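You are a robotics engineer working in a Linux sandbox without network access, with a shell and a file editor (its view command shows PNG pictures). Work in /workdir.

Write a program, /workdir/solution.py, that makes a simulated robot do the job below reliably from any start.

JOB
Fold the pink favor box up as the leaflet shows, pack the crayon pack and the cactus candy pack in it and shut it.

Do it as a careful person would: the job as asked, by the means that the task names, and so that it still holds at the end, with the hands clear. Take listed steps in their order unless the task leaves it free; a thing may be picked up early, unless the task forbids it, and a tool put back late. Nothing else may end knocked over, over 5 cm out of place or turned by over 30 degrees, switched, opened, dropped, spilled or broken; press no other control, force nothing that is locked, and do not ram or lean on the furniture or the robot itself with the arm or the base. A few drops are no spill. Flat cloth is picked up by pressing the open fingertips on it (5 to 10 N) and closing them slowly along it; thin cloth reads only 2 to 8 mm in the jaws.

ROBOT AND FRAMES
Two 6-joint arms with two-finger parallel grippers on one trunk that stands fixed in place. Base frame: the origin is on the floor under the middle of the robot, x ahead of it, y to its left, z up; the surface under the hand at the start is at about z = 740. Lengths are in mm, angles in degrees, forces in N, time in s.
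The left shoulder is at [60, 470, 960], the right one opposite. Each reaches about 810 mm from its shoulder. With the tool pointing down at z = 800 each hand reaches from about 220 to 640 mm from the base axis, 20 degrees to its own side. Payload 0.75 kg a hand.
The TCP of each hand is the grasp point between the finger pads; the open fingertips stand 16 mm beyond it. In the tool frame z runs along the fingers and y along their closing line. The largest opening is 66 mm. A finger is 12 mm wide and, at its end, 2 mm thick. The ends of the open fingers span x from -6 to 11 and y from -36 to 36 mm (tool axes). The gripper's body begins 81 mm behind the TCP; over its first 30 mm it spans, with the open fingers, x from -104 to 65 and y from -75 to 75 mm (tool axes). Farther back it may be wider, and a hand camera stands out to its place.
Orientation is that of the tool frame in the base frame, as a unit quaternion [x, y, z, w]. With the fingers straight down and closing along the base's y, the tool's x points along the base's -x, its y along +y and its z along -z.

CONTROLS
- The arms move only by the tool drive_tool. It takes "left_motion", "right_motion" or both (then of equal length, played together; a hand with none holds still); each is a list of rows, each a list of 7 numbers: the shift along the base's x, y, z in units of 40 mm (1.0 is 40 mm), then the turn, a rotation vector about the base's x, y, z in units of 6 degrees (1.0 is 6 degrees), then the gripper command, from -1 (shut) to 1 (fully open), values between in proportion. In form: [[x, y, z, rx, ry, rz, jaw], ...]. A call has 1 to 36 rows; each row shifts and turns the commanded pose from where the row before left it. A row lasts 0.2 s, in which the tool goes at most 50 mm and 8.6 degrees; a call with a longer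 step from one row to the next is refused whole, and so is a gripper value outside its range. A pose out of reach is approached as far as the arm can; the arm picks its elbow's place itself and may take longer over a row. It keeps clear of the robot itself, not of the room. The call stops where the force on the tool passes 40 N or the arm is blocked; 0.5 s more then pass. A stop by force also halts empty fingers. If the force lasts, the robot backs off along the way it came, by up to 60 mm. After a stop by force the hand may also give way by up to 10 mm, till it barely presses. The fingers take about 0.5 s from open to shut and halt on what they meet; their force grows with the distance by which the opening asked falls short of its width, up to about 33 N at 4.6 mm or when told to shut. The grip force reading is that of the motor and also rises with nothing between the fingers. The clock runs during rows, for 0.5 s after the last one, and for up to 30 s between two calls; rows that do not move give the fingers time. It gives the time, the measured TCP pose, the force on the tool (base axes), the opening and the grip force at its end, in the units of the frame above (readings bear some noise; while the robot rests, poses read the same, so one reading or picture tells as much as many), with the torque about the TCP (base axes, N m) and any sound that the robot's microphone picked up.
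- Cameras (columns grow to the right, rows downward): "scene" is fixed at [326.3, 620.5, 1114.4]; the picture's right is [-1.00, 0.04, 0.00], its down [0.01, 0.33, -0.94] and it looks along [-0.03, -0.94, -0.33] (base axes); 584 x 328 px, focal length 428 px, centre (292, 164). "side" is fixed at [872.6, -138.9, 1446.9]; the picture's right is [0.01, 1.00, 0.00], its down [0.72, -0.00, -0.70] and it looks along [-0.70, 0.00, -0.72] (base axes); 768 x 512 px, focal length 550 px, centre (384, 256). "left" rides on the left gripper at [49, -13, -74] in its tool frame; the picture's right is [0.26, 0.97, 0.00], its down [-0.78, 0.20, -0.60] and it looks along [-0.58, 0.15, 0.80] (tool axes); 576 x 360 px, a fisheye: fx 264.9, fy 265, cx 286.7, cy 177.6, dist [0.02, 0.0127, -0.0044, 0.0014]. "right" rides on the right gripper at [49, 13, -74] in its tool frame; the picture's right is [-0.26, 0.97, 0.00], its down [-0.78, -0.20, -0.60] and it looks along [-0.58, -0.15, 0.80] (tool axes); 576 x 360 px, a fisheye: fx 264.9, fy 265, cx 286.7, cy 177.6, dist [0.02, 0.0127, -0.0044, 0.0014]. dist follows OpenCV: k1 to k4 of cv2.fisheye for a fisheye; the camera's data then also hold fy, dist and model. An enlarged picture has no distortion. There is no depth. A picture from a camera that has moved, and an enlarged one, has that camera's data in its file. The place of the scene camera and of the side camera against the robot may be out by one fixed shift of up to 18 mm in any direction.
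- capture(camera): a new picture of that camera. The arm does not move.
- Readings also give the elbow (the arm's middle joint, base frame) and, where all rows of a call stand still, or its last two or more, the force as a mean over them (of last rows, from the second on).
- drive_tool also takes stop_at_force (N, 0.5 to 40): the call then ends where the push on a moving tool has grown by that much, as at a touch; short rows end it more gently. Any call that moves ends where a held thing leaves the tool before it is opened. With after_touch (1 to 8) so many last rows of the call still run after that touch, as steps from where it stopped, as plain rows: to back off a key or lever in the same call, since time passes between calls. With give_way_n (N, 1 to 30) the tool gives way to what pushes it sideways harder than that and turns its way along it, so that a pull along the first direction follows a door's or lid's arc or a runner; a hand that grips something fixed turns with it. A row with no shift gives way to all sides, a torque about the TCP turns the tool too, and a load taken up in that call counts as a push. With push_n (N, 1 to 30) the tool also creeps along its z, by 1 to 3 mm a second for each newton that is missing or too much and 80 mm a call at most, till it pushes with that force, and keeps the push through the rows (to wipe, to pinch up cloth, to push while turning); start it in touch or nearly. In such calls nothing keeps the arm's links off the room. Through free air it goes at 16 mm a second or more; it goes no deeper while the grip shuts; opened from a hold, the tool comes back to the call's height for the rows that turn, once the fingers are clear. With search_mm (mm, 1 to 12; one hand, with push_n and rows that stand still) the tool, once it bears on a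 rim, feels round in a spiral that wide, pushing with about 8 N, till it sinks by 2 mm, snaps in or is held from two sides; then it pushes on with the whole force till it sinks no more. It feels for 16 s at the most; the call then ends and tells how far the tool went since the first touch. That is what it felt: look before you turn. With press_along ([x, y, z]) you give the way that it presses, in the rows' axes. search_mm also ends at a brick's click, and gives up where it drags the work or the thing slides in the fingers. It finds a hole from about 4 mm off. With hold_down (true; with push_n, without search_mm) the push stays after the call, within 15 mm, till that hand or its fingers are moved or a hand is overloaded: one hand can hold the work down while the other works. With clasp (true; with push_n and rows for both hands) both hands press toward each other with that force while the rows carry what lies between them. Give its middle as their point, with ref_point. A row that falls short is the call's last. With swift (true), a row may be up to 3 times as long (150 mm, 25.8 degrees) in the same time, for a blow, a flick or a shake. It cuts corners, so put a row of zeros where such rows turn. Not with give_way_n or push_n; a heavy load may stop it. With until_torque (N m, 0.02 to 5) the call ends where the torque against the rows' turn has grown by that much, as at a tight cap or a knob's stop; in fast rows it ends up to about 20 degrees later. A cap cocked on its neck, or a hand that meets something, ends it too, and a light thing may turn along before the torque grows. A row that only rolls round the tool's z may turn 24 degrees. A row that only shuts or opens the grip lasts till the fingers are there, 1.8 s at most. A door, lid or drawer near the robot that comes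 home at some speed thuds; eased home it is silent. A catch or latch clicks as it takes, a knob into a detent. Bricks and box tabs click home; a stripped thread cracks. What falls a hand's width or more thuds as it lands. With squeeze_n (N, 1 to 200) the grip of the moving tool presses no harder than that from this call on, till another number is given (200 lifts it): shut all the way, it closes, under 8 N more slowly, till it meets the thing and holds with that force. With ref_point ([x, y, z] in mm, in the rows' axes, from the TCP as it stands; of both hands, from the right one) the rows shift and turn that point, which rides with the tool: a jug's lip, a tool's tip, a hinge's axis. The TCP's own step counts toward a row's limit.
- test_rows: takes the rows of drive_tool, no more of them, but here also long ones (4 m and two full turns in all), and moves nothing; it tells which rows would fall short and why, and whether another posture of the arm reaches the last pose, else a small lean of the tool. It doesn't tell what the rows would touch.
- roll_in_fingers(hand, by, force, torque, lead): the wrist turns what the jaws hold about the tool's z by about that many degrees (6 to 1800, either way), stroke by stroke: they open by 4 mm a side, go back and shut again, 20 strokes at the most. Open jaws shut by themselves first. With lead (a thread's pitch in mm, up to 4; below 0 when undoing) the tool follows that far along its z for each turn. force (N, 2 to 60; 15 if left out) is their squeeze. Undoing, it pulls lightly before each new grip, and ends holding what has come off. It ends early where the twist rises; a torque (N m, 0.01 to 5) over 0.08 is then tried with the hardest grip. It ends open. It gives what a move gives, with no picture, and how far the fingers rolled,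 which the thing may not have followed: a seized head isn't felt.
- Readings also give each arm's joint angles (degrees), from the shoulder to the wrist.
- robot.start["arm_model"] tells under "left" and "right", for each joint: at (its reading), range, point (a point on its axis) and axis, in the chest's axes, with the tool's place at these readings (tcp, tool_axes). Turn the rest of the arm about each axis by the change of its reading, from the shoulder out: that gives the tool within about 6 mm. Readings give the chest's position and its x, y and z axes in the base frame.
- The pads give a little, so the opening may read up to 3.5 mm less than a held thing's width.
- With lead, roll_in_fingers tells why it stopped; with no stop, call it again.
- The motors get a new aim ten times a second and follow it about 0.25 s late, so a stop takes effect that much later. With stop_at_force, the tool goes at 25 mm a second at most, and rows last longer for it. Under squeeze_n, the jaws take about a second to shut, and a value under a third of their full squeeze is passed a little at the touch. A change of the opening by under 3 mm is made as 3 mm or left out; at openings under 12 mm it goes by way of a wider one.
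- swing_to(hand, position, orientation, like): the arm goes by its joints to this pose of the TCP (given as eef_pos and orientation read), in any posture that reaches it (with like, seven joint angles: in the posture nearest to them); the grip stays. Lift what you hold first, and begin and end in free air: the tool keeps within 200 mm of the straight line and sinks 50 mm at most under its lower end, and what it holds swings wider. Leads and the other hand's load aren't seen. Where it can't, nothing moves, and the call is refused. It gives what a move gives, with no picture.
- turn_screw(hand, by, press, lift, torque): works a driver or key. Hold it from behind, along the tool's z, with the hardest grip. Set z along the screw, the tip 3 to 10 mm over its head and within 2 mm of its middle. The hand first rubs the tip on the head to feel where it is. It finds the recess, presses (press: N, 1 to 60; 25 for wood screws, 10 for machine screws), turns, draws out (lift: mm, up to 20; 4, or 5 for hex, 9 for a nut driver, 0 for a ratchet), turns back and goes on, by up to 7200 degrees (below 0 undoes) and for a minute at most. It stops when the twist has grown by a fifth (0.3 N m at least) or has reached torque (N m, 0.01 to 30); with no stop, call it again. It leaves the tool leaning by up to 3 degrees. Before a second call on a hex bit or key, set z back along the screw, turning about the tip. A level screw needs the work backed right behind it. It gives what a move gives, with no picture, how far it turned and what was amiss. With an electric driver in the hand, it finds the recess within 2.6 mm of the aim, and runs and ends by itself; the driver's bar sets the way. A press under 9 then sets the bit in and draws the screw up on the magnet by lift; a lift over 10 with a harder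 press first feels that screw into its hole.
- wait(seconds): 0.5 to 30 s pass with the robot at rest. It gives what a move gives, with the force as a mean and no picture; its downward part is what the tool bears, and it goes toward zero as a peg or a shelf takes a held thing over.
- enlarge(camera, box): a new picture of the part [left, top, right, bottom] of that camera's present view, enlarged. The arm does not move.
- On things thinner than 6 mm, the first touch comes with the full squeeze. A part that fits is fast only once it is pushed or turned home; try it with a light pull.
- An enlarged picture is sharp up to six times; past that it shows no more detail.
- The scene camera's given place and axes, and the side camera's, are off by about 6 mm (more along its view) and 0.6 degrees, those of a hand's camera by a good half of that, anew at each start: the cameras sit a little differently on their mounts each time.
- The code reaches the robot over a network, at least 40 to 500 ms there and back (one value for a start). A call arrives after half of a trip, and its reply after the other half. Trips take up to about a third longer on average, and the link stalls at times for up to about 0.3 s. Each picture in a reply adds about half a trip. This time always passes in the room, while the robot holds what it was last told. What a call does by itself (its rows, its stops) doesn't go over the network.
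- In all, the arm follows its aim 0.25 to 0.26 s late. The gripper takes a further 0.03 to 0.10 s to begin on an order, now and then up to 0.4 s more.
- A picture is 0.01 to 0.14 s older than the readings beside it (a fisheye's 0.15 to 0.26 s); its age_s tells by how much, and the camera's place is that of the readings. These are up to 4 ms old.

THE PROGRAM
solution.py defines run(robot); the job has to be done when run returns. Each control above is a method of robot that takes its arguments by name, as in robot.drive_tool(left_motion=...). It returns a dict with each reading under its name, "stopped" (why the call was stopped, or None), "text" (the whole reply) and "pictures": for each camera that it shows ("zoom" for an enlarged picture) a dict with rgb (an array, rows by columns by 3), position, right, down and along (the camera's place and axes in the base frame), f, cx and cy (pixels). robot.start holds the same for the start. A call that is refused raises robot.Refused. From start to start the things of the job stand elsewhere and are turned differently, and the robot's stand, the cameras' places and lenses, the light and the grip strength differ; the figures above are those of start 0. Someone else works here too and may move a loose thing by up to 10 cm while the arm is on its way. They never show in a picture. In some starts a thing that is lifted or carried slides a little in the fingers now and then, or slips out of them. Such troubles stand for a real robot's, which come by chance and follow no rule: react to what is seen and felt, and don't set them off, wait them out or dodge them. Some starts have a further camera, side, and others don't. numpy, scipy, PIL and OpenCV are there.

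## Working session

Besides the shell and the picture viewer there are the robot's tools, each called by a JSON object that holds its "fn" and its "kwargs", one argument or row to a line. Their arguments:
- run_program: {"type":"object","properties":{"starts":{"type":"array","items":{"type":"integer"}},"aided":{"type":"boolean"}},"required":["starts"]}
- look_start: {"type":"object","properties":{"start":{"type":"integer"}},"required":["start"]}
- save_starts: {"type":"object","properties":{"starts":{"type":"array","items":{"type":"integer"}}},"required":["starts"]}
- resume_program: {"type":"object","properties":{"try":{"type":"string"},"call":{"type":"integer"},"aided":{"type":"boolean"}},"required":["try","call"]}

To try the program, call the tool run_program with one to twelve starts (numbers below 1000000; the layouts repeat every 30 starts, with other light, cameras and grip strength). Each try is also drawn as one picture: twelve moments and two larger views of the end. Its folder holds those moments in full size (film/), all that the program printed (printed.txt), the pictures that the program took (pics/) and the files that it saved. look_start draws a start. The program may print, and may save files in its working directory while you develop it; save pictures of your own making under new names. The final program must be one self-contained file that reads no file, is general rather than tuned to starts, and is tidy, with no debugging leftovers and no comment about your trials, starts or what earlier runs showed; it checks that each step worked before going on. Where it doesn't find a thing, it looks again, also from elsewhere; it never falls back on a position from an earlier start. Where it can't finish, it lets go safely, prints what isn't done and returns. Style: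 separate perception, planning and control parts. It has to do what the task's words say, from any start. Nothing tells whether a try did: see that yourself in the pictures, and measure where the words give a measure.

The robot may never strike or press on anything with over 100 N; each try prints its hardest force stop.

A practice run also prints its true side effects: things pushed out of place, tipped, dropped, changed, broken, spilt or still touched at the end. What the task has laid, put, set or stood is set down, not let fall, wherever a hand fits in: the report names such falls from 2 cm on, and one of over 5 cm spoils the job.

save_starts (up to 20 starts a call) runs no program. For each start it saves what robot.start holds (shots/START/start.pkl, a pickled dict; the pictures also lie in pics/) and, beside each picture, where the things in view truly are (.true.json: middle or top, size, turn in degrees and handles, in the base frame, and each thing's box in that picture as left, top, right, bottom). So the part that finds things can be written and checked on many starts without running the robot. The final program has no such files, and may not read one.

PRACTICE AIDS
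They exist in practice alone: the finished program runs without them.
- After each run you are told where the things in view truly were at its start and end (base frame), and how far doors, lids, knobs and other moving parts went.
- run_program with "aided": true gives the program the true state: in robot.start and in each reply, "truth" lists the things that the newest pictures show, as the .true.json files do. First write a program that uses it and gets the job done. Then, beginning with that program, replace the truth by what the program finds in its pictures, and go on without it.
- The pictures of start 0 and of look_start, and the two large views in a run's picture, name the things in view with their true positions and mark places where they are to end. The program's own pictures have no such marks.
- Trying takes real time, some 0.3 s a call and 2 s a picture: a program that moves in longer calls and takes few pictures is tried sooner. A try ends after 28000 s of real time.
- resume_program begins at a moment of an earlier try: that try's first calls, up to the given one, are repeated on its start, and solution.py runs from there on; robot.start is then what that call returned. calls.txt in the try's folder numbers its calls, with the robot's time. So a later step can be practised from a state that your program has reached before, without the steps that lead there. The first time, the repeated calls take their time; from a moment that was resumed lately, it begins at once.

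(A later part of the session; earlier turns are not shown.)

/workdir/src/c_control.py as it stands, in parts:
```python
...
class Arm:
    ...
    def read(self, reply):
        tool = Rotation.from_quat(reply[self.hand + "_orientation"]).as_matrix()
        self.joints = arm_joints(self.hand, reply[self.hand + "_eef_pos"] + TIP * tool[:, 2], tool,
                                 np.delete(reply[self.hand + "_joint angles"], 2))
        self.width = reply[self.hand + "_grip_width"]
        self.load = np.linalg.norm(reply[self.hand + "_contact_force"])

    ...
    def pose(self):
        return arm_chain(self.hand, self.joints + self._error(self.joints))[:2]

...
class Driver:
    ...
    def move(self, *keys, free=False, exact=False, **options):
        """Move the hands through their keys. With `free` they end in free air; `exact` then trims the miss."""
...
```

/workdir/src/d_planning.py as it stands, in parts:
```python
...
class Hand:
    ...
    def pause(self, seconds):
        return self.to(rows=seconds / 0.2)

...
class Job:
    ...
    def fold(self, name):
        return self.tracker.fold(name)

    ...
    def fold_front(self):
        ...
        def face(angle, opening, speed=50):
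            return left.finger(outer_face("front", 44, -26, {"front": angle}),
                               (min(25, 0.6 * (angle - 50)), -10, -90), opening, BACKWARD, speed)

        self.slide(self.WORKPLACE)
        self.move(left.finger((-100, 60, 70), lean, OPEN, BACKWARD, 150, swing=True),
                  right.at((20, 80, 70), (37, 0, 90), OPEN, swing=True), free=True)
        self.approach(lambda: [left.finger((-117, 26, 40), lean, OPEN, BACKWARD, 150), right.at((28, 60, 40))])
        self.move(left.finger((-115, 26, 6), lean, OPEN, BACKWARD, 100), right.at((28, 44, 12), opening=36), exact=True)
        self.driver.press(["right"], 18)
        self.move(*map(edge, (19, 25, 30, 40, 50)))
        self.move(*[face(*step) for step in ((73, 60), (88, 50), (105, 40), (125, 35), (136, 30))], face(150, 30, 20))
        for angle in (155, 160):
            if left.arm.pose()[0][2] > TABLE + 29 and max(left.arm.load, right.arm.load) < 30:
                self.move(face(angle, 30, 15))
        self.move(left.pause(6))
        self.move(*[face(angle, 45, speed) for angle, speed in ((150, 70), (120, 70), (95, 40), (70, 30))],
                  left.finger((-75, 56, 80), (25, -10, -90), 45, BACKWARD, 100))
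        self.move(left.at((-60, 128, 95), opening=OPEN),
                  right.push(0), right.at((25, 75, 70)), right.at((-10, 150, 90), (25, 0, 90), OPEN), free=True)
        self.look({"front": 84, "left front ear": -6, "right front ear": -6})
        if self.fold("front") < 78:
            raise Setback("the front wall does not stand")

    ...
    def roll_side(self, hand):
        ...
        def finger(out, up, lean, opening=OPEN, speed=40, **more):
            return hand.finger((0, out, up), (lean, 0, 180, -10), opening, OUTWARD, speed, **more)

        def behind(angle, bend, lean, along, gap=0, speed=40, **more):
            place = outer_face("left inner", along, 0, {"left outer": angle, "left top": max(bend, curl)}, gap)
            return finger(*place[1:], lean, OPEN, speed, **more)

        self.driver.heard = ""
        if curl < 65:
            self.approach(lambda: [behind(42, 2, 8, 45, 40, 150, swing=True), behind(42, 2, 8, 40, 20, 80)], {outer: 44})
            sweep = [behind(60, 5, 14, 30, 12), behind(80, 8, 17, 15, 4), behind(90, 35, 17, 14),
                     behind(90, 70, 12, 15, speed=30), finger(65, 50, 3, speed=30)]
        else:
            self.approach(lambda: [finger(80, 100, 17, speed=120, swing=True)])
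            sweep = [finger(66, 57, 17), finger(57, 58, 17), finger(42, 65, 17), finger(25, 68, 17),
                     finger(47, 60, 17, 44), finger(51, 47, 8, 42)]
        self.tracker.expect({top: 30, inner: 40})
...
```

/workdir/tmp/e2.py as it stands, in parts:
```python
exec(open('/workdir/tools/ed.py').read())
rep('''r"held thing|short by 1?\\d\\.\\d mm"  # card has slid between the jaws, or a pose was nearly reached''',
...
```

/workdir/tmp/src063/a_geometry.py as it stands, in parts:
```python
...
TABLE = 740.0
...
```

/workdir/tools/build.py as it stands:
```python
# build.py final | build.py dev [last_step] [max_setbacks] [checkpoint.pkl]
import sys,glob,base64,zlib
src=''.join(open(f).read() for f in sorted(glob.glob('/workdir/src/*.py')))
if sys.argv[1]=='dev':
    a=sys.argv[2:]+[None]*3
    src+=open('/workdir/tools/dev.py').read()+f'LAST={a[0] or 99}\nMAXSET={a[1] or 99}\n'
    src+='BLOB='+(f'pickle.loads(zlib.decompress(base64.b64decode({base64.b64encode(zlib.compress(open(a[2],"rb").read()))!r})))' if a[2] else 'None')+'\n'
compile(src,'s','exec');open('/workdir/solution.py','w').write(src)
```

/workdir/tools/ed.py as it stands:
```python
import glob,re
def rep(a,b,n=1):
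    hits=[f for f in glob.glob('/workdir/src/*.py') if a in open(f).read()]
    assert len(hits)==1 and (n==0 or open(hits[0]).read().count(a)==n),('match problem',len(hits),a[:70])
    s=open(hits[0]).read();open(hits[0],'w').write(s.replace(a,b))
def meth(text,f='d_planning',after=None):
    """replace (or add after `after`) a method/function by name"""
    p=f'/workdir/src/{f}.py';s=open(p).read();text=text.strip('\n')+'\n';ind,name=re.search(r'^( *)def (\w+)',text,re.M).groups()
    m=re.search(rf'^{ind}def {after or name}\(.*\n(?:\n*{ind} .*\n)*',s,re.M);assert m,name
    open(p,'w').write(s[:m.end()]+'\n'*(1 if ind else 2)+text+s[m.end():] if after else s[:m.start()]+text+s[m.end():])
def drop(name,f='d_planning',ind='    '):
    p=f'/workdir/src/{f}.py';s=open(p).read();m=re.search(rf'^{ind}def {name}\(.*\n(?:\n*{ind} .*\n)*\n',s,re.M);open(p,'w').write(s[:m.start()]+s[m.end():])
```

```bash
cd /workdir && cut -c1-150 runs/065_start18/log.txt | sed -n 17,52p
```

```text
#238 raise_side+6 r 55,61,35 e-2,0,-2 w5.3 | box=370,-2,0 tilt=0
#239 roll_side+21 l 1,113,90 e0,1,-1 | 
  LOOK242 677/0.98 d 0,2,0 1,-2,0 box 1,0,-1 lfe=88~10(87) lt=29~5(39) li=74~6(63) rbe=172~5(172) | 
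#244 roll_side+21 l 4,108,91 e2,-4,1 | 
#245 roll_side+25 l 1,71,47 e1,0,3 | lfe=93 lbe=90 lo=82 lt=44 li=72 box=371,-4,0
#246 roll_side+26 l -1,77,13 e-1,-1,3 | F=81 lfe=89 lo=89 lt=61 li=100
#247 roll_side+27 l 0,80,12 e0,-5,2 F10,-17,-6 w8.5 | lt=64 li=116
#248 roll_side+28 l 0,80,12 e0,-5,8 F1,-3,21 w8.5 | B=87 lo=90
#249 roll_side+29 l -2,94,95 e-1,1,-2 | lfe=86 lo=51 lt=39 li=68
  LOOK252 660/0.98 d -1,2,0 -2,-1,0 box 1,1,0 lfe=88~10(86) lo=50~1(51) lt=59~16(39) li=48~18(68) | 
  LOOK255 675/0.98 d 0,0,0 0,0,0 box 1,1,0 lfe=88~11(86) lt=45~5(39) li=63~5(68) | 
#256 roll_side+21 l 0,112,90 e-1,1,-1 | 
  LOOK259 631/0.98 d 0,0,0 0,-1,0 box 1,0,0 lfe=88~11(86) | 
#261 roll_side+21 l 7,109,93 e5,-3,3 | 
#262 roll_side+25 l 1,73,46 e0,1,2 | lfe=92 lo=82 lt=44 li=76
#263 roll_side+26 l -1,77,13 e0,-1,3 | F=83 lfe=89 lo=89 lt=58 li=102
#264 roll_side+27 l 0,82,11 e0,-3,1 w8.5 | lo=90 lt=63 li=116
#265 roll_side+28 l -3,82,3 e-3,-3,-1 w9.2 | 
#266 roll_side+29 l -2,94,95 e-2,1,-2 | lfe=86 lo=51 lt=39 li=69
  LOOK269 660/0.98 d 0,0,0 -1,0,0 box 1,1,0 lfe=88~11(86) lo=51~1(51) lt=75~10(39) li=31~12(69) | 
  LOOK272 656/0.99 d 0,0,0 0,0,0 box 1,0,0 lfe=88~11(86) lt=44~5(39) li=66~6(69) | 
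#273 roll_side+21 l 0,112,90 e-2,0,-1 | 
  LOOK276 639/0.98 d 0,1,0 0,-1,0 box 1,0,0 lfe=88~11(86) | 
#277 roll_side+21 l 2,112,90 e1,0,-1 | 
#278 roll_side+25 l 0,73,45 e0,1,1 | lfe=92 lo=81 lt=44 li=76 box=373,-6,1
#279 roll_side+26 l -1,77,13 e-1,-1,3 | lfe=89 lo=88 lt=58 li=102
#280 roll_side+27 l 0,81,11 e0,-4,1 w8.3 | lo=90 lt=63 li=116
#281 roll_side+28 l -3,82,3 e-3,-3,-1 w9.2 | lt=65 li=115
#282 roll_side+29 l -3,95,95 e-3,2,-2 | lfe=87 lo=51 lt=39 li=69
  LOOK285 648/0.99 d -1,0,0 -2,0,0 box 1,1,0 lfe=88~11(87) lo=51~1(51) lt=76~10(39) li=30~12(69) | 
  LOOK288 662/0.99 d 0,0,0 0,0,0 box 1,1,0 lfe=88~11(87) lt=45~5(39) li=65~6(69) | 
#290 release_bac+8 r -11,190,115 e0,0,0 | B=43 li=68 rbe=104 box=365,21,-18
  LOOK293 1501/0.97 d -13,-28,0 74,16,1 box 1,0,0 B=42~1(43) lfe=86~10(87) lt=45~4(38) rbe=105~1(104) | 
  SETBACK the left wall has sprung open
#294 withdraw+8 l -69,178,115 e-1,0,0 | 
#295 withdraw+8 r 48,185,114 e-1,1,-1 | 
```

```bash
cd /workdir; grep -n -A3 "face(\*step)" tmp/src062/d_planning.py; for d in runs/062_* runs/063_*; do echo -n "$(basename $d | sed s/start//) "; awk '/^== /{s=$2; n[s]++} (s==5&&n[s]==1)' $d/log.txt | grep -E "fold_front\+(19|2)" | sed 's/^#[0-9]* fold_front//; s/box=[-0-9,]*//; s/ w3[0-9.]*//; s/ rfe=[-0-9]*//; s/ l -[4-9][0-9],[^|]*|//; s/^+[0-9]* *//; s/^l //; s/ | / /' | tr '\n' ';' | cut -c1-230; done
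```

```text
375:        self.move(*[face(*step) for step in ((73, 60), (88, 50), (105, 40), (125, 35), (136, 30))], face(150, 30, 20))
376-        for angle in (156, 162, 168):
377-            if left.arm.pose()[0][2] > TABLE + 28 and max(left.arm.load, right.arm.load) < 30:
378-                self.move(face(angle, 30, 15))
062_11 -10,25,30 e-6,-1,3 F-12,13,9 F=138 lfe=-7 ;-8,25,28 e-6,-2,5 F-12,12,14 F=143 lfe=-17;-7,24,27 e-5,-2,4 F=145 lfe=-25;F=86 lfe=-10;;
062_12 -9,26,31 e-4,-1,4 F=136 lfe=-3 ;-6,25,29 e-4,-2,5 F=141 lfe=-12;-5,25,26 e-4,-2,8 F-12,14,15 F=145 lfe=-22;-3,24,25 e-3,-2,6 F=147 lfe=-28;F=87 lfe=-12;;
062_14 -10,25,31 e-6,-1,4 F=137 lfe=-4;-7,25,28 e-5,-1,5 F-12,14,15 F=142 lfe=-16;-6,25,26 e-5,-1,7 F-12,13,15 F=146 lfe=-27;-5,25,25 e-4,-2,6 F=149 lfe=-36;F=88 lfe=-17;;
062_2 -7,25,32 e-3,-1,5 F=136 lfe=-2 ;-5,25,30 e-3,-1,7 F=140 lfe=-10;-4,25,28 e-3,-2,9 F-11,13,15 F=144 lfe=-20;-2,25,26 e-2,-2,8 F=147 lfe=-28;F=87 lfe=-12;;
062_4 -9,26,30 e-4,0,3 F=137 lfe=-4;-7,26,28 e-5,-1,5 F-11,12,12 F=142 lfe=-14;-6,25,27 e-4,-2,4 lfe=-18;F=84 lfe=-6;;
062_5 -11,24,31 e-7,-2,4 F=138 lfe=-7 ;-9,24,29 e-7,-3,6 F-12,14,13 F=143 lfe=-18;-7,23,27 e-7,-4,8 F-13,13,16 F=147 lfe=-28;-6,22,25 e-6,-5,6 F=150 lfe=-42;F=89 lfe=-20;;
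062_6 -9,26,32 e-5,-1,4 F=138 lfe=-6 ;-7,26,29 e-5,-1,6 F-13,14,14 F=143 lfe=-17;-5,25,28 e-4,-2,9 F-14,15,18 F=144 lfe=-21;-2,25,25 e-3,-2,11 F-13,15,19 F=149 lfe=-36;0,25,21 e-1,-2,6 F=157 lfe=-66;F=93 lfe=-35;;
062_7 -8,26,31 e-4,-1,4 F=138 lfe=-7 ;-6,26,29 e-4,-1,6 F-13,14,13 F=143 lfe=-17;-4,25,27 e-3,-2,8 F-16,17,17 F=146 lfe=-25;-2,24,25 e-2,-2,7 F=149 lfe=-35;F=88 lfe=-16;;
062_8 -8,26,31 e-4,0,4 F=138 lfe=-7 ;-6,26,29 e-4,-1,6 F-12,11,12 F=143 lfe=-17;-4,25,26 e-3,-2,7 F-11,10,14 F=146 lfe=-27;-2,25,25 e-2,-2,6 F=149 lfe=-37;F=88 lfe=-17;;
062_9 -9,23,32 e-5,-3,5 F=135 ;-6,24,30 e-4,-3,7 F=140 lfe=-10;-5,24,28 e-5,-3,10 F-14,14,16 F=143 lfe=-17;-3,23,28 e-4,-4,13 F-14,18,23 lfe=-19;-1,22,26 e-2,-4,11 F-9,11,15 F=148 lfe=-31 ;F=88 lfe=-12;;
063_1 -8,26,31 e-4,-1,4 F=138 lfe=-5 ;-6,26,29 e-4,-1,5 F-12,13,15 F=142 lfe=-16;-5,25,27 e-3,-1,4 F=144 lfe=-22;F=85 lfe=-9;;
063_13 -9,26,30 e-4,0,3 F-12,15,11 F=140 lfe=-10;-7,26,28 e-4,-1,4 F-13,13,12 F=144 lfe=-19 ;-6,25,28 e-3,-1,4 lfe=-21;F=85 lfe=-8;;
063_15 -14,24,29 e-9,-3,2 F-14,11,10 F=137 lfe=-5 ;-12,23,28 e-10,-3,4 F-15,13,11 F=141 lfe=-12;-11,23,27 e-8,-4,3 F=143 lfe=-18;F=84 lfe=-5;;
063_16 -10,25,31 e-5,-1,4 F=137 lfe=-4 ;-8,25,29 e-5,-1,5 F-13,14,13 F=141 lfe=-13;-7,25,29 e-4,-2,5 F-11,11,13 ;F=84 lfe=-1;;
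063_17 -5,25,32 e0,-1,5 F=134 ;-3,25,30 e-1,-2,6 F=138 lfe=-5;-1,25,28 e0,-2,8 F=142 lfe=-15;0,25,27 e1,-2,7 lfe=-20;F=85 lfe=-7;;
063_18 -9,25,30 e-5,-1,3 F=137 lfe=-4 ;-7,25,28 e-5,-1,5 F=140 lfe=-11;-6,25,28 e-4,-2,4 lfe=-15;F=84 lfe=0;;
063_19 -10,26,31 e-6,-1,4 F=138 lfe=-5 ;-8,26,29 e-6,-1,5 F=141 lfe=-14;-6,25,27 e-5,-1,7 F-12,15,15 F=145 lfe=-23;-5,25,26 e-5,-2,6 F=147 lfe=-28;F=87 lfe=-13;;
063_33 -10,24,30 e-5,-3,3 F=137 lfe=-4;-8,24,28 e-6,-3,4 F-13,12,11 F=141 lfe=-12;-7,24,27 e-4,-3,4 F=142 lfe=-17;F=84 lfe=-5;;
063_6 -8,25,32 e-4,-2,5 F=136 lfe=-2 ;-6,25,30 e-4,-2,6 F=139 lfe=-9;-4,24,28 e-3,-2,8 F=143 lfe=-18;-3,24,27 e-2,-2,7 F=146 lfe=-26;F=86 lfe=-11;;
063_8 -7,26,31 e-3,-1,4 F=138 lfe=-6 ;-5,26,29 e-3,-1,6 F=141 lfe=-13;-4,25,28 e-3,-1,8 F-13,12,14 F=144 lfe=-20;-3,24,27 e-2,-2,7 F=146 lfe=-28;F=87 lfe=-12;;
```

```bash
cd /workdir && cat > tmp/e3.py <<'E'
exec(open('/workdir/tools/ed.py').read())
rep('''        for angle in (155, 160):
            if left.arm.pose()[0][2] > TABLE + 29 and''','''        for angle in (155, 160, 165):
            if left.arm.pose()[0][2] > TABLE + 27.5 and''')
rep('''        self.move(left.pause(6))
''','''        self.move(face(156, 30, 15), left.pause(6))
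''')
rep('''{"front": 84, "left front ear": -6, "right front ear": -6})
        if self.fold("front") < 78:''','''{"front": 87, "left front ear": -12, "right front ear": -12})
        if self.fold("front") < 81:''')
rep("if curl < 65:","if curl < 75:")
E
python3 tmp/e3.py && python3 tools/build.py dev 30 4
```

```text
(no output)
```

{"fn": "run_program", "kwargs": {
  "starts": [15,18,30,31,32,34,37,40,41,44,46,49],
  "aided": true
}}

```text
start 15: the program ran to its end; ended at 639 s after 412 calls; force stops 0; side effects: none; picture: runs/066_start15/film.png
truly, at the start (base frame, mm): pink favor box middle [387.0, 31.0, 741.0], turned -64.0 degrees; crayon pack middle [362.0, 348.0, 749.0], turned 52.0 degrees; pink favor box inside top [391.0, 32.0, 743.0], turned -64.0 degrees; cactus candy pack middle [468.0, -226.0, 750.0], turned 151.0 degrees; pink favor box left back ear middle [414.0, 165.0, 741.0], turned to 0.0 degrees (shut 90.0, open 0.0); pink favor box left inner wall middle [311.0, 190.0, 741.0], turned to 0.0 degrees (shut 90.0, open 0.0); pink favor box left wall top middle [324.0, 163.0, 741.0], turned to 0.0 degrees (shut 90.0, open 0.0); pink favor box left outer wall middle [337.0, 135.0, 741.0], turned to -0.0 degrees (shut 90.0, open 0.0); pink favor box right front ear middle [360.0, -104.0, 741.0], turned to -0.0 degrees (shut 90.0, open 0.0); pink favor box left lid wing middle [496.0, 191.0, 741.0], turned to 0.0 degrees (shut 90.0, open 0.0); pink favor box right outer wall middle [437.0, -74.0, 741.0], turned to -0.0 degrees (shut 90.0, open 0.0); pink favor box front wall middle [312.0, -6.0, 741.0], turned to 0.0 degrees (shut 90.0, open 0.0); pink favor box right wall top middle [451.0, -102.0, 741.0],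 turned to 0.0 degrees (shut 90.0, open 0.0); pink favor box left front ear middle [265.0, 94.0, 741.0], turned to -0.0 degrees (shut 90.0, open 0.0); pink favor box right inner wall middle [464.0, -129.0, 741.0], turned to 0.0 degrees (shut 90.0, open 0.0); pink favor box back wall middle [463.0, 67.0, 741.0], turned to -0.0 degrees (shut 90.0, open 0.0)
truly, at the end (base frame, mm): pink favor box middle [373.0, 4.0, 741.0], turned -84.0 degrees; crayon pack middle [372.0, 36.0, 752.0], turned 6.0 degrees; pink favor box inside top [377.0, 5.0, 743.0], turned -84.0 degrees; cactus candy pack middle [379.0, -27.0, 753.0], turned -175.0 degrees; pink favor box right wall top middle [383.0, -80.0, 796.0], turned to 93.4 degrees (shut 90.0, open 0.0); pink favor box left wall top middle [364.0, 89.0, 797.0], turned to 84.9 degrees (shut 90.0, open 0.0); pink favor box right outer wall middle [383.0, -84.0, 769.0], turned to 89.5 degrees (shut 90.0, open 0.0); pink favor box left outer wall middle [364.0, 93.0, 769.0], turned to 89.5 degrees (shut 90.0, open 0.0); pink favor box right front ear middle [351.0, -84.0, 768.0], turned to 89.5 degrees (shut 90.0, open 0.0); pink favor box right inner wall middle [382.0, -76.0, 769.0], turned to 85.9 degrees (shut 90.0, open 0.0); pink favor box left inner wall middle [365.0, 85.0, 770.0], turned to 94.3 degrees (shut 90.0, open 0.0); pink favor box left back ear middle [395.0, 92.0, 767.0], turned to 89.5 degrees (shut 90.0, open 0.0); pink favor box right lid wing middle [381.0, -67.0, 775.0], turned to 103.3 degrees (shut 90.0, open 0.0); pink favor box left front ear middle [332.0, 86.0, 768.0], turned to 89.5 degrees (shut 90.0, open 0.0); pink favor box left lid wing middle [366.0, 76.0, 775.0], turned to 103.3 degrees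 (shut 90.0, open 0.0); pink favor box right back ear middle [414.0, -77.0, 767.0], turned to 89.5 degrees (shut 90.0, open 0.0)
truly, parts that move: pink favor box left back ear turns from 90 (shut) to 0 (open) degrees: 0 at the start, 0 to 172 on the way, 89.5 at the end; pink favor box left inner wall turns from 90 (shut) to 0 (open) degrees: 0 at the start, 0 to 111 on the way, 94.3 at the end; pink favor box left wall top turns from 90 (shut) to 0 (open) degrees: 0 at the start, 0 to 97.7 on the way, 84.9 at the end; pink favor box left outer wall turns from 90 (shut) to 0 (open) degrees: -0 at the start, -0 to 90.8 on the way, 89.5 at the end; pink favor box right front ear turns from 90 (shut) to 0 (open) degrees: -0 at the start, -30.3 to 172 on the way, 89.5 at the end; pink favor box left lid wing turns from 90 (shut) to 0 (open) degrees: 0 at the start, 0 to 172 on the way, 103.3 at the end; pink favor box right outer wall turns from 90 (shut) to 0 (open) degrees: -0 at the start, -0 to 90.8 on the way, 89.5 at the end; pink favor box front wall turns from 90 (shut) to 0 (open) degrees: 0 at the start, 0 to 147.9 on the way, 89.2 at the end
3 pry_wing the wing lies flat

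start 18: the program ran to its end; ended at 893 s after 536 calls; force stops 0; side effects: favor box is still touched; favor box back is still touched; favor box right back ear is still touched; favor box front is still touched; picture: runs/066_start18/film.png
truly, at the start (base frame, mm): pink favor box middle [353.0, -13.0, 741.0], turned -82.0 degrees; crayon pack middle [387.0, 340.0, 749.0], turned -47.0 degrees; pink favor box inside top [357.0, -12.0, 743.0], turned -82.0 degrees; cactus candy pack middle [365.0, -290.0, 750.0], turned -142.0 degrees; pink favor box left inner wall middle [330.0, 163.0, 741.0], turned to 0.0 degrees (shut 90.0, open 0.0); pink favor box right inner wall middle [377.0, -189.0, 741.0], turned to 0.0 degrees (shut 90.0, open 0.0); pink favor box right wall top middle [373.0, -159.0, 741.0], turned to 0.0 degrees (shut 90.0, open 0.0); pink favor box left wall top middle [334.0, 133.0, 741.0], turned to 0.0 degrees (shut 90.0, open 0.0); pink favor box right outer wall middle [369.0, -128.0, 741.0], turned to -0.0 degrees (shut 90.0, open 0.0); pink favor box left back ear middle [421.0, 107.0, 741.0], turned to 0.0 degrees (shut 90.0, open 0.0); pink favor box left outer wall middle [338.0, 102.0, 741.0], turned to -0.0 degrees (shut 90.0, open 0.0); pink favor box right front ear middle [286.0, -133.0, 741.0], turned to -0.0 degrees (shut 90.0, open 0.0); pink favor box right back ear middle [450.0, -111.0, 741.0], turned to 0.0 degrees (shut 90.0, open 0.0); pink favor box left lid wing middle [507.0, 105.0, 741.0], turned to 0.0 degrees (shut 90.0, open 0.0); pink favor box left front ear middle [257.0, 85.0, 741.0], turned to -0.0 degrees (shut 90.0, open 0.0); pink favor box back wall middle [437.0, -2.0, 741.0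], turned to -0.0 degrees (shut 90.0, open 0.0)
truly, at the end (base frame, mm): pink favor box middle [349.0, 45.0, 741.0], turned -122.0 degrees; crayon pack middle [496.0, 389.0, 749.0], turned 31.0 degrees; pink favor box inside top [352.0, 43.0, 743.0], turned -122.0 degrees; cactus candy pack middle [501.0, -386.0, 750.0], turned 150.0 degrees; pink favor box right back ear middle [348.0, -33.0, 769.0], turned to 137.2 degrees (shut 90.0, open 0.0); pink favor box front wall middle [297.0, 78.0, 768.0], turned to 80.6 degrees (shut 90.0, open 0.0); pink favor box left front ear middle [364.0, 138.0, 771.0], turned to 86.2 degrees (shut 90.0, open 0.0); pink favor box right outer wall middle [286.0, -53.0, 742.0], turned to 0.0 degrees (shut 90.0, open 0.0); pink favor box right lid wing middle [346.0, -67.0, 853.0], turned to 16.0 degrees (shut 90.0, open 0.0); pink favor box back wall middle [398.0, 14.0, 769.0], turned to 86.4 degrees (shut 90.0, open 0.0); pink favor box right front ear middle [273.0, -7.0, 771.0], turned to 91.3 degrees (shut 90.0, open 0.0); pink favor box left back ear middle [422.0, 99.0, 769.0], turned to 89.4 degrees (shut 90.0, open 0.0); pink favor box left outer wall middle [405.0, 134.0, 763.0], turned to 51.1 degrees (shut 90.0, open 0.0); pink favor box left inner wall middle [401.0, 128.0, 802.0], turned to 70.0 degrees (shut 90.0, open 0.0); pink favor box right wall top middle [270.0, -79.0, 742.0], turned to 0.1 degrees (shut 90.0, open 0.0); pink favor box lid middle [402.0, 11.0, 851.0], turned to 0.1 degrees (shut 90.0, open 0.0)
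truly, parts that move: pink favor box left inner wall turns from 90 (shut) to 0 (open) degrees: 0 at the start, 0 to 119.4 on the way, 70 at the end; pink favor box right inner wall turns from 90 (shut) to 0 (open) degrees: 0 at the start, 0 to 0 on the way, -0 at the end; pink favor box right wall top turns from 90 (shut) to 0 (open) degrees: 0 at the start, 0 to 0.1 on the way, 0.1 at the end; pink favor box left wall top turns from 90 (shut) to 0 (open) degrees: 0 at the start, 0 to 72 on the way, 35.8 at the end; pink favor box right outer wall turns from 90 (shut) to 0 (open) degrees: -0 at the start, -0 to 6 on the way, 0 at the end; pink favor box left back ear turns from 90 (shut) to 0 (open) degrees: 0 at the start, 0 to 172 on the way, 89.4 at the end; pink favor box left outer wall turns from 90 (shut) to 0 (open) degrees: -0 at the start, -0 to 90.7 on the way, 51.1 at the end; pink favor box right front ear turns from 90 (shut) to 0 (open) degrees: -0 at the start, -16.8 to 172 on the way, 91.3 at the end
8 lock_side the left wall has sprung open
8 lock_side the left wall has sprung open
8 lock_side the left wall has sprung open
8 lock_side the left wall has sprung open
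8 lock_side right hand out of reach, approached as far as the arm can in

start 30: the program ran to its end; ended at 733 s after 341 calls; force stops 0; side effects: none; picture: runs/066_start30/film.png
truly, at the start (base frame, mm): pink favor box middle [247.0, -71.0, 741.0], turned -92.0 degrees; crayon pack middle [419.0, 97.0, 749.0], turned 40.0 degrees; pink favor box inside top [251.0, -72.0, 743.0], turned -92.0 degrees; cactus candy pack middle [391.0, -376.0, 750.0], turned -105.0 degrees; pink favor box left back ear middle [333.0, 36.0, 741.0], turned to 0.0 degrees (shut 90.0, open 0.0); pink favor box left lid wing middle [417.0, 20.0, 741.0], turned to 0.0 degrees (shut 90.0, open 0.0); pink favor box back wall middle [331.0, -74.0, 741.0], turned to -0.0 degrees (shut 90.0, open 0.0); pink favor box left outer wall middle [250.0, 45.0, 741.0], turned to -0.0 degrees (shut 90.0, open 0.0); pink favor box right lid wing middle [411.0, -174.0, 741.0], turned to 0.0 degrees (shut 90.0, open 0.0); pink favor box lid middle [413.0, -77.0, 741.0], turned to -0.0 degrees (shut 90.0, open 0.0); pink favor box left wall top middle [251.0, 75.0, 741.0], turned to 0.0 degrees (shut 90.0, open 0.0); pink favor box left inner wall middle [252.0, 106.0, 741.0], turned to 0.0 degrees (shut 90.0, open 0.0); pink favor box right back ear middle [326.0, -184.0, 741.0], turned to 0.0 degrees (shut 90.0, open 0.0); pink favor box tuck flap middle [492.0, -79.0, 741.0], turned to -0.0 degrees (shut 90.0, open 0.0); pink favor box right inner wall middle [241.0, -248.0, 741.0], turned to 0.0 degrees (shut 90.0, open 0.0); pink favor box left front ear middle [168.0, 41.0, 741.0], turned to -0.0 degrees (shut 90.0, open 0.0)
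truly, at the end (base frame, mm): pink favor box middle [394.0, 3.0, 741.0], turned -82.0 degrees; crayon pack middle [391.0, 36.0, 752.0], turned 8.0 degrees; pink favor box inside top [398.0, 4.0, 743.0], turned -82.0 degrees; cactus candy pack middle [403.0, -25.0, 753.0], turned 8.0 degrees; pink favor box right wall top middle [406.0, -81.0, 796.0], turned to 93.5 degrees (shut 90.0, open 0.0); pink favor box left wall top middle [382.0, 87.0, 796.0], turned to 91.9 degrees (shut 90.0, open 0.0); pink favor box right outer wall middle [407.0, -85.0, 769.0], turned to 89.5 degrees (shut 90.0, open 0.0); pink favor box right inner wall middle [406.0, -77.0, 769.0], turned to 85.8 degrees (shut 90.0, open 0.0); pink favor box left outer wall middle [382.0, 91.0, 769.0], turned to 89.5 degrees (shut 90.0, open 0.0); pink favor box right lid wing middle [405.0, -69.0, 775.0], turned to 103.3 degrees (shut 90.0, open 0.0); pink favor box left back ear middle [413.0, 92.0, 767.0], turned to 89.5 degrees (shut 90.0, open 0.0); pink favor box left inner wall middle [383.0, 84.0, 769.0], turned to 87.3 degrees (shut 90.0, open 0.0); pink favor box right back ear middle [437.0, -77.0, 767.0], turned to 89.5 degrees (shut 90.0, open 0.0); pink favor box left lid wing middle [384.0, 75.0, 775.0], turned to 103.3 degrees (shut 90.0, open 0.0); pink favor box lid middle [395.0, 3.0, 794.0], turned to 91.2 degrees (shut 90.0, open 0.0); pink favor box front wall middle [338.0, -5.0, 769.0], turned to 89.2 degrees (shut 90.0, open 0.0)
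truly, parts that move: pink favor box left back ear turns from 90 (shut) to 0 (open) degrees: 0 at the start, 0 to 172 on the way, 89.5 at the end; pink favor box left lid wing turns from 90 (shut) to 0 (open) degrees: 0 at the start, 0 to 172 on the way, 103.3 at the end; pink favor box back wall turns from 90 (shut) to 0 (open) degrees: -0 at the start, -0 to 94.7 on the way, 91.3 at the end; pink favor box left outer wall turns from 90 (shut) to 0 (open) degrees: -0 at the start, -0 to 90.8 on the way, 89.5 at the end; pink favor box right lid wing turns from 90 (shut) to 0 (open) degrees: 0 at the start, 0 to 172 on the way, 103.3 at the end; pink favor box lid turns from 90 (shut) to 0 (open) degrees: -0 at the start, -2.1 to 91.2 on the way, 91.2 at the end; pink favor box left wall top turns from 90 (shut) to 0 (open) degrees: 0 at the start, 0 to 95.1 on the way, 91.9 at the end; pink favor box left inner wall turns from 90 (shut) to 0 (open) degrees: 0 at the start, 0 to 110.6 on the way, 87.3 at the end

start 31: the program ran to its end; ended at 754 s after 365 calls; force stops 0; side effects: none; picture: runs/066_start31/film.png
truly, at the start (base frame, mm): pink favor box middle [344.0, 12.0, 741.0], turned -87.0 degrees; crayon pack middle [562.0, 202.0, 749.0], turned 3.0 degrees; pink favor box inside top [348.0, 13.0, 743.0], turned -87.0 degrees; cactus candy pack middle [380.0, -244.0, 750.0], turned 105.0 degrees; pink favor box left back ear middle [422.0, 126.0, 741.0], turned to 0.0 degrees (shut 90.0, open 0.0); pink favor box left outer wall middle [339.0, 128.0, 741.0], turned to -0.0 degrees (shut 90.0, open 0.0); pink favor box left wall top middle [337.0, 159.0, 741.0], turned to 0.0 degrees (shut 90.0, open 0.0); pink favor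 box left inner wall middle [336.0, 189.0, 741.0], turned to 0.0 degrees (shut 90.0, open 0.0); pink favor box left lid wing middle [507.0, 117.0, 741.0], turned to 0.0 degrees (shut 90.0, open 0.0); pink favor box back wall middle [428.0, 16.0, 741.0], turned to -0.0 degrees (shut 90.0, open 0.0); pink favor box left front ear middle [257.0, 118.0, 741.0], turned to -0.0 degrees (shut 90.0, open 0.0); pink favor box lid middle [510.0, 20.0, 741.0], turned to -0.0 degrees (shut 90.0, open 0.0); pink favor box front wall middle [261.0, 9.0, 741.0], turned to 0.0 degrees (shut 90.0, open 0.0); pink favor box right front ear middle [267.0, -101.0, 741.0], turned to -0.0 degrees (shut 90.0, open 0.0); pink favor box tuck flap middle [589.0, 24.0, 741.0], turned to -0.0 degrees (shut 90.0, open 0.0); pink favor box right outer wall middle [349.0, -103.0, 741.0], turned to -0.0 degrees (shut 90.0, open 0.0)
truly, at the end (base frame, mm): pink favor box middle [377.0, -6.0, 741.0], turned -80.0 degrees; crayon pack middle [374.0, 23.0, 752.0], turned 9.0 degrees; pink favor box inside top [381.0, -6.0, 743.0], turned -80.0 degrees; cactus candy pack middle [386.0, -35.0, 753.0], turned -171.0 degrees; pink favor box right wall top middle [392.0, -90.0, 796.0], turned to 93.5 degrees (shut 90.0, open 0.0); pink favor box left wall top middle [362.0, 78.0, 796.0], turned to 91.1 degrees (shut 90.0, open 0.0); pink favor box right front ear middle [360.0, -96.0, 768.0], turned to 89.5 degrees (shut 90.0, open 0.0); pink favor box right outer wall middle [392.0, -94.0, 769.0], turned to 89.5 degrees (shut 90.0, open 0.0); pink favor box left outer wall middle [362.0, 81.0, 769.0], turned to 89.5 degrees (shut 90.0, open 0.0); pink favor box right inner wall middle [391.0, -87.0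, 769.0], turned to 85.7 degrees (shut 90.0, open 0.0); pink favor box left back ear middle [393.0, 83.0, 767.0], turned to 89.5 degrees (shut 90.0, open 0.0); pink favor box right lid wing middle [390.0, -78.0, 775.0], turned to 103.3 degrees (shut 90.0, open 0.0); pink favor box left inner wall middle [363.0, 74.0, 769.0], turned to 88.2 degrees (shut 90.0, open 0.0); pink favor box left lid wing middle [365.0, 65.0, 775.0], turned to 103.3 degrees (shut 90.0, open 0.0); pink favor box right back ear middle [423.0, -85.0, 767.0], turned to 89.5 degrees (shut 90.0, open 0.0); pink favor box left front ear middle [331.0, 72.0, 768.0], turned to 89.5 degrees (shut 90.0, open 0.0)
truly, parts that move: pink favor box left back ear turns from 90 (shut) to 0 (open) degrees: 0 at the start, 0 to 172 on the way, 89.5 at the end; pink favor box left outer wall turns from 90 (shut) to 0 (open) degrees: -0 at the start, -0 to 90.7 on the way, 89.5 at the end; pink favor box left wall top turns from 90 (shut) to 0 (open) degrees: 0 at the start, 0 to 98.3 on the way, 91.1 at the end; pink favor box left inner wall turns from 90 (shut) to 0 (open) degrees: 0 at the start, 0 to 112.2 on the way, 88.2 at the end; pink favor box left lid wing turns from 90 (shut) to 0 (open) degrees: 0 at the start, 0 to 172 on the way, 103.3 at the end; pink favor box back wall turns from 90 (shut) to 0 (open) degrees: -0 at the start, -0 to 93.9 on the way, 91.2 at the end; pink favor box left front ear turns from 90 (shut) to 0 (open) degrees: -0 at the start, -24.8 to 172 on the way, 89.5 at the end; pink favor box lid turns from 90 (shut) to 0 (open) degrees: -0 at the start, -2.1 to 91.2 on the way, 91.2 at the end

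start 32: the program ran to its end; ended at 598 s after 359 calls; force stops 0; side effects: none; picture: runs/066_start32/film.png
truly, at the start (base frame, mm): pink favor box middle [374.0, -34.0, 741.0], turned -56.0 degrees; crayon pack middle [342.0, 319.0, 749.0], turned 99.0 degrees; pink favor box inside top [377.0, -32.0, 743.0], turned -56.0 degrees; cactus candy pack middle [313.0, -283.0, 750.0], turned 107.0 degrees; pink favor box left back ear middle [382.0, 103.0, 741.0], turned to 0.0 degrees (shut 90.0, open 0.0); pink favor box left wall top middle [292.0, 88.0, 741.0], turned to 0.0 degrees (shut 90.0, open 0.0); pink favor box left outer wall middle [310.0, 62.0, 741.0], turned to -0.0 degrees (shut 90.0, open 0.0); pink favor box left inner wall middle [275.0, 113.0, 741.0], turned to 0.0 degrees (shut 90.0, open 0.0); pink favor box left lid wing middle [459.0, 140.0, 741.0], turned to 0.0 degrees (shut 90.0, open 0.0); pink favor box left front ear middle [244.0, 11.0, 741.0], turned to -0.0 degrees (shut 90.0, open 0.0); pink favor box back wall middle [444.0, 13.0, 741.0], turned to -0.0 degrees (shut 90.0, open 0.0); pink favor box right front ear middle [367.0, -171.0, 741.0], turned to -0.0 degrees (shut 90.0, open 0.0); pink favor box lid middle [512.0, 58.0, 741.0], turned to -0.0 degrees (shut 90.0, open 0.0); pink favor box front wall middle [305.0, -81.0, 741.0], turned to 0.0 degrees (shut 90.0, open 0.0); pink favor box right wall top middle [456.0, -156.0, 741.0], turned to 0.0 degrees (shut 90.0, open 0.0); pink favor box right inner wall middle [473.0, -181.0, 741.0], turned to 0.0 degrees (shut 90.0, open 0.0)
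truly, at the end (base frame, mm): pink favor box middle [389.0, 1.0, 741.0], turned -76.0 degrees; crayon pack middle [381.0, 32.0, 752.0], turned 14.0 degrees; pink favor box inside top [393.0, 2.0, 743.0], turned -76.0 degrees; cactus candy pack middle [395.0, -30.0, 753.0], turned -166.0 degrees; pink favor box right wall top middle [409.0, -82.0, 796.0], turned to 93.5 degrees (shut 90.0, open 0.0); pink favor box left wall top middle [369.0, 84.0, 796.0], turned to 92.3 degrees (shut 90.0, open 0.0); pink favor box right front ear middle [378.0, -89.0, 768.0], turned to 89.5 degrees (shut 90.0, open 0.0); pink favor box left back ear middle [399.0, 91.0, 767.0], turned to 89.5 degrees (shut 90.0, open 0.0); pink favor box right outer wall middle [410.0, -85.0, 769.0], turned to 89.5 degrees (shut 90.0, open 0.0); pink favor box left outer wall middle [368.0, 87.0, 769.0], turned to 89.5 degrees (shut 90.0, open 0.0); pink favor box right inner wall middle [408.0, -78.0, 769.0], turned to 85.8 degrees (shut 90.0, open 0.0); pink favor box left inner wall middle [370.0, 80.0, 769.0], turned to 87.0 degrees (shut 90.0, open 0.0); pink favor box right lid wing middle [406.0, -69.0, 775.0], turned to 103.3 degrees (shut 90.0, open 0.0); pink favor box left lid wing middle [372.0, 72.0, 775.0], turned to 103.3 degrees (shut 90.0, open 0.0); pink favor box left front ear middle [338.0, 76.0, 768.0], turned to 89.5 degrees (shut 90.0, open 0.0); pink favor box right back ear middle [439.0, -74.0, 767.0], turned to 89.5 degrees (shut 90.0, open 0.0)
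truly, parts that move: pink favor box left back ear turns from 90 (shut) to 0 (open) degrees: 0 at the start, 0 to 172 on the way, 89.5 at the end; pink favor box left wall top turns from 90 (shut) to 0 (open) degrees: 0 at the start, 0 to 98 on the way, 92.3 at the end; pink favor box left outer wall turns from 90 (shut) to 0 (open) degrees: -0 at the start, -0 to 90.7 on the way, 89.5 at the end; pink favor box left inner wall turns from 90 (shut) to 0 (open) degrees: 0 at the start, 0 to 110.4 on the way, 87 at the end; pink favor box left lid wing turns from 90 (shut) to 0 (open) degrees: 0 at the start, 0 to 172 on the way, 103.3 at the end; pink favor box left front ear turns from 90 (shut) to 0 (open) degrees: -0 at the start, -24.1 to 172 on the way, 89.5 at the end; pink favor box back wall turns from 90 (shut) to 0 (open) degrees: -0 at the start, -0 to 94.7 on the way, 91.2 at the end; pink favor box right front ear turns from 90 (shut) to 0 (open) degrees: -0 at the start, -24.1 to 172 on the way, 89.5 at the end

start 34: the program ran to its end; ended at 740 s after 399 calls; force stops 0; side effects: none; picture: runs/066_start34/film.png
truly, at the start (base frame, mm): pink favor box middle [334.0, -37.0, 741.0], turned -116.0 degrees; crayon pack middle [536.0, 320.0, 749.0], turned -110.0 degrees; pink favor box inside top [337.0, -38.0, 743.0], turned -116.0 degrees; cactus candy pack middle [477.0, -335.0, 750.0], turned 61.0 degrees; pink favor box right back ear middle [361.0, -171.0, 741.0], turned to 0.0 degrees (shut 90.0, open 0.0); pink favor box left front ear middle [306.0, 98.0, 741.0], turned to -0.0 degrees (shut 90.0, open 0.0); pink favor box right lid wing middle [443.0, -197.0, 741.0], turned to 0.0 degrees (shut 90.0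, open 0.0); pink favor box right wall top middle [270.0, -169.0, 741.0], turned to 0.0 degrees (shut 90.0, open 0.0); pink favor box right outer wall middle [283.0, -141.0, 741.0], turned to -0.0 degrees (shut 90.0, open 0.0); pink favor box right inner wall middle [257.0, -196.0, 741.0], turned to 0.0 degrees (shut 90.0, open 0.0); pink favor box front wall middle [258.0, -1.0, 741.0], turned to 0.0 degrees (shut 90.0, open 0.0); pink favor box left outer wall middle [384.0, 68.0, 741.0], turned to -0.0 degrees (shut 90.0, open 0.0); pink favor box left wall top middle [397.0, 96.0, 741.0], turned to 0.0 degrees (shut 90.0, open 0.0); pink favor box back wall middle [409.0, -73.0, 741.0], turned to -0.0 degrees (shut 90.0, open 0.0); pink favor box left inner wall middle [410.0, 123.0, 741.0], turned to 0.0 degrees (shut 90.0, open 0.0); pink favor box lid middle [484.0, -109.0, 741.0], turned to -0.0 degrees (shut 90.0, open 0.0)
truly, at the end (base frame, mm): pink favor box middle [367.0, 8.0, 741.0], turned -70.0 degrees; crayon pack middle [358.0, 43.0, 752.0], turned -162.0 degrees; pink favor box inside top [371.0, 10.0, 743.0], turned -70.0 degrees; cactus candy pack middle [378.0, -17.0, 753.0], turned 18.0 degrees; pink favor box right lid wing middle [396.0, -58.0, 827.0], turned to 103.1 degrees (shut 90.0, open 0.0); pink favor box right wall top middle [396.0, -72.0, 796.0], turned to 93.2 degrees (shut 90.0, open 0.0); pink favor box left lid wing middle [347.0, 78.0, 827.0], turned to 103.2 degrees (shut 90.0, open 0.0); pink favor box right front ear middle [366.0, -83.0, 768.0], turned to 89.5 degrees (shut 90.0, open 0.0); pink favor box left back ear middle [368.0, 99.0, 767.0], turned to 89.5 degrees (shut 90.0, open 0.0); pink favor box left wall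 top middle [338.0, 89.0, 796.0], turned to 90.9 degrees (shut 90.0, open 0.0); pink favor box right outer wall middle [397.0, -75.0, 769.0], turned to 89.5 degrees (shut 90.0, open 0.0); pink favor box right inner wall middle [394.0, -68.0, 769.0], turned to 86.1 degrees (shut 90.0, open 0.0); pink favor box left outer wall middle [337.0, 92.0, 769.0], turned to 89.5 degrees (shut 90.0, open 0.0); pink favor box left inner wall middle [340.0, 85.0, 769.0], turned to 88.3 degrees (shut 90.0, open 0.0); pink favor box right back ear middle [425.0, -61.0, 767.0], turned to 89.6 degrees (shut 90.0, open 0.0); pink favor box tuck flap middle [332.0, -4.0, 873.0], turned to 68.7 degrees (shut 90.0, open 0.0)
truly, parts that move: pink favor box right back ear turns from 90 (shut) to 0 (open) degrees: 0 at the start, 0 to 172 on the way, 89.6 at the end; pink favor box left front ear turns from 90 (shut) to 0 (open) degrees: -0 at the start, -16.6 to 172 on the way, 89.5 at the end; pink favor box right lid wing turns from 90 (shut) to 0 (open) degrees: 0 at the start, 0 to 172 on the way, 103.1 at the end; pink favor box right wall top turns from 90 (shut) to 0 (open) degrees: 0 at the start, 0 to 98.5 on the way, 93.2 at the end; pink favor box right outer wall turns from 90 (shut) to 0 (open) degrees: -0 at the start, -0 to 90.8 on the way, 89.5 at the end; pink favor box right inner wall turns from 90 (shut) to 0 (open) degrees: 0 at the start, 0 to 109.8 on the way, 86.1 at the end; pink favor box front wall turns from 90 (shut) to 0 (open) degrees: 0 at the start, 0 to 142.6 on the way, 89.2 at the end; pink favor box left outer wall turns from 90 (shut) to 0 (open) degrees: -0 at the start, -0 to 91 on the way, 89.5 at the end
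13 shut_lid the flap is not behind the front wall
13 shut_lid left hand out of reach, approached as far as the arm can in 
13 shut_lid stopped in row 36 (left hand): the arm was blocked (hand on 
Gave up, as stopped in row 6 (left hand): the arm was blocked; the commanded pose is now the measured one. Not done: shut the lid.

start 37: the program ran to its end; ended at 730 s after 459 calls; force stops 0; side effects: favor box is still touched; picture: runs/066_start37/film.png
truly, at the start (base frame, mm): pink favor box middle [261.0, -60.0, 741.0], turned -64.0 degrees; crayon pack middle [303.0, 301.0, 749.0], turned 75.0 degrees; pink favor box inside top [264.0, -59.0, 743.0], turned -64.0 degrees; cactus candy pack middle [294.0, -336.0, 750.0], turned 73.0 degrees; pink favor box left lid wing middle [369.0, 100.0, 741.0], turned to 0.0 degrees (shut 90.0, open 0.0); pink favor box left back ear middle [287.0, 74.0, 741.0], turned to 0.0 degrees (shut 90.0, open 0.0); pink favor box right inner wall middle [338.0, -220.0, 741.0], turned to 0.0 degrees (shut 90.0, open 0.0); pink favor box right wall top middle [325.0, -193.0, 741.0], turned to 0.0 degrees (shut 90.0, open 0.0); pink favor box lid middle [411.0, 12.0, 741.0], turned to -0.0 degrees (shut 90.0, open 0.0); pink favor box right outer wall middle [311.0, -165.0, 741.0], turned to -0.0 degrees (shut 90.0, open 0.0); pink favor box right back ear middle [383.0, -123.0, 741.0], turned to 0.0 degrees (shut 90.0, open 0.0); pink favor box back wall middle [336.0, -24.0, 741.0], turned to -0.0 degrees (shut 90.0, open 0.0); pink favor box tuck flap middle [481.0, 46.0, 741.0], turned to -0.0 degrees (shut 90.0, open 0.0); pink favor box left outer wall middle [210.0, 44.0, 741.0], turned to -0.0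 degrees (shut 90.0, open 0.0); pink favor box left wall top middle [197.0, 72.0, 741.0], turned to 0.0 degrees (shut 90.0, open 0.0); pink favor box right front ear middle [234.0, -195.0, 741.0], turned to -0.0 degrees (shut 90.0, open 0.0)
truly, at the end (base frame, mm): pink favor box middle [350.0, 90.0, 741.0], turned -141.0 degrees; crayon pack middle [511.0, 384.0, 749.0], turned 30.0 degrees; pink favor box inside top [352.0, 87.0, 743.0], turned -141.0 degrees; cactus candy pack middle [504.0, -388.0, 750.0], turned -30.0 degrees; pink favor box front wall middle [309.0, 140.0, 768.0], turned to 73.8 degrees (shut 90.0, open 0.0); pink favor box left front ear middle [392.0, 175.0, 774.0], turned to 85.9 degrees (shut 90.0, open 0.0); pink favor box left outer wall middle [432.0, 156.0, 763.0], turned to 50.5 degrees (shut 90.0, open 0.0); pink favor box left inner wall middle [426.0, 152.0, 802.0], turned to 66.5 degrees (shut 90.0, open 0.0); pink favor box back wall middle [397.0, 31.0, 761.0], turned to 45.3 degrees (shut 90.0, open 0.0); pink favor box right front ear middle [259.0, 68.0, 774.0], turned to 91.2 degrees (shut 90.0, open 0.0); pink favor box right lid wing middle [357.0, -73.0, 824.0], turned to 10.9 degrees (shut 90.0, open 0.0); pink favor box left back ear middle [452.0, 99.0, 778.0], turned to 89.4 degrees (shut 90.0, open 0.0); pink favor box left wall top middle [446.0, 167.0, 788.0], turned to 39.3 degrees (shut 90.0, open 0.0); pink favor box right back ear middle [324.0, -5.0, 777.0], turned to 103.6 degrees (shut 90.0, open 0.0); pink favor box right outer wall middle [259.0, 17.0, 742.0], turned to 0.0 degrees (shut 90.0, open 0.0); pink favor box right inner wall middle [212.0, -21.0, 742.0], turned to -0.0 degrees (shut 90.0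, open 0.0)
truly, parts that move: pink favor box left lid wing turns from 90 (shut) to 0 (open) degrees: 0 at the start, 0 to 0.1 on the way, 0.1 at the end; pink favor box left back ear turns from 90 (shut) to 0 (open) degrees: 0 at the start, 0 to 172 on the way, 89.4 at the end; pink favor box right inner wall turns from 90 (shut) to 0 (open) degrees: 0 at the start, 0 to 0 on the way, -0 at the end; pink favor box right wall top turns from 90 (shut) to 0 (open) degrees: 0 at the start, 0 to 0.1 on the way, 0.1 at the end; pink favor box lid turns from 90 (shut) to 0 (open) degrees: -0 at the start, -1.4 to 7.6 on the way, -0.8 at the end; pink favor box right outer wall turns from 90 (shut) to 0 (open) degrees: -0 at the start, -0 to 6.2 on the way, 0 at the end; pink favor box right back ear turns from 90 (shut) to 0 (open) degrees: 0 at the start, 0 to 172 on the way, 103.6 at the end; pink favor box back wall turns from 90 (shut) to 0 (open) degrees: -0 at the start, -0 to 94.5 on the way, 45.3 at the end
8 lock_side the left wall has sprung open
8 lock_side the left wall has sprung open
8 lock_side the left wall has sprung open
8 lock_side right hand out of reach, approached as far as the arm can in
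8 lock_side right hand out of reach, approached as far as the arm can in

start 40: the program ran to its end; ended at 646 s after 364 calls; force stops 0; side effects: favor candy broken; picture: runs/066_start40/film.png
truly, at the start (base frame, mm): pink favor box middle [332.0, -176.0, 741.0], turned -100.0 degrees; crayon pack middle [406.0, 276.0, 749.0], turned -173.0 degrees; pink favor box inside top [336.0, -177.0, 743.0], turned -100.0 degrees; cactus candy pack middle [527.0, -366.0, 750.0], turned 71.0 degrees; pink favor box left inner wall middle [364.0, -2.0, 741.0], turned to 0.0 degrees (shut 90.0, open 0.0); pink favor box left wall top middle [358.0, -32.0, 741.0], turned to 0.0 degrees (shut 90.0, open 0.0); pink favor box right back ear middle [394.0, -299.0, 741.0], turned to 0.0 degrees (shut 90.0, open 0.0); pink favor box left outer wall middle [353.0, -62.0, 741.0], turned to -0.0 degrees (shut 90.0, open 0.0); pink favor box right lid wing middle [480.0, -302.0, 741.0], turned to 0.0 degrees (shut 90.0, open 0.0); pink favor box left front ear middle [270.0, -54.0, 741.0], turned to -0.0 degrees (shut 90.0, open 0.0); pink favor box right wall top middle [306.0, -321.0, 741.0], turned to 0.0 degrees (shut 90.0, open 0.0); pink favor box right outer wall middle [311.0, -291.0, 741.0], turned to -0.0 degrees (shut 90.0, open 0.0); pink favor box right inner wall middle [300.0, -351.0, 741.0], turned to 0.0 degrees (shut 90.0, open 0.0); pink favor box left back ear middle [433.0, -83.0, 741.0], turned to 0.0 degrees (shut 90.0, open 0.0); pink favor box back wall middle [415.0, -192.0, 741.0], turned to -0.0 degrees (shut 90.0, open 0.0); pink favor box lid middle [496.0, -206.0, 741.0], turned to -0.0 degrees (shut 90.0, open 0.0)
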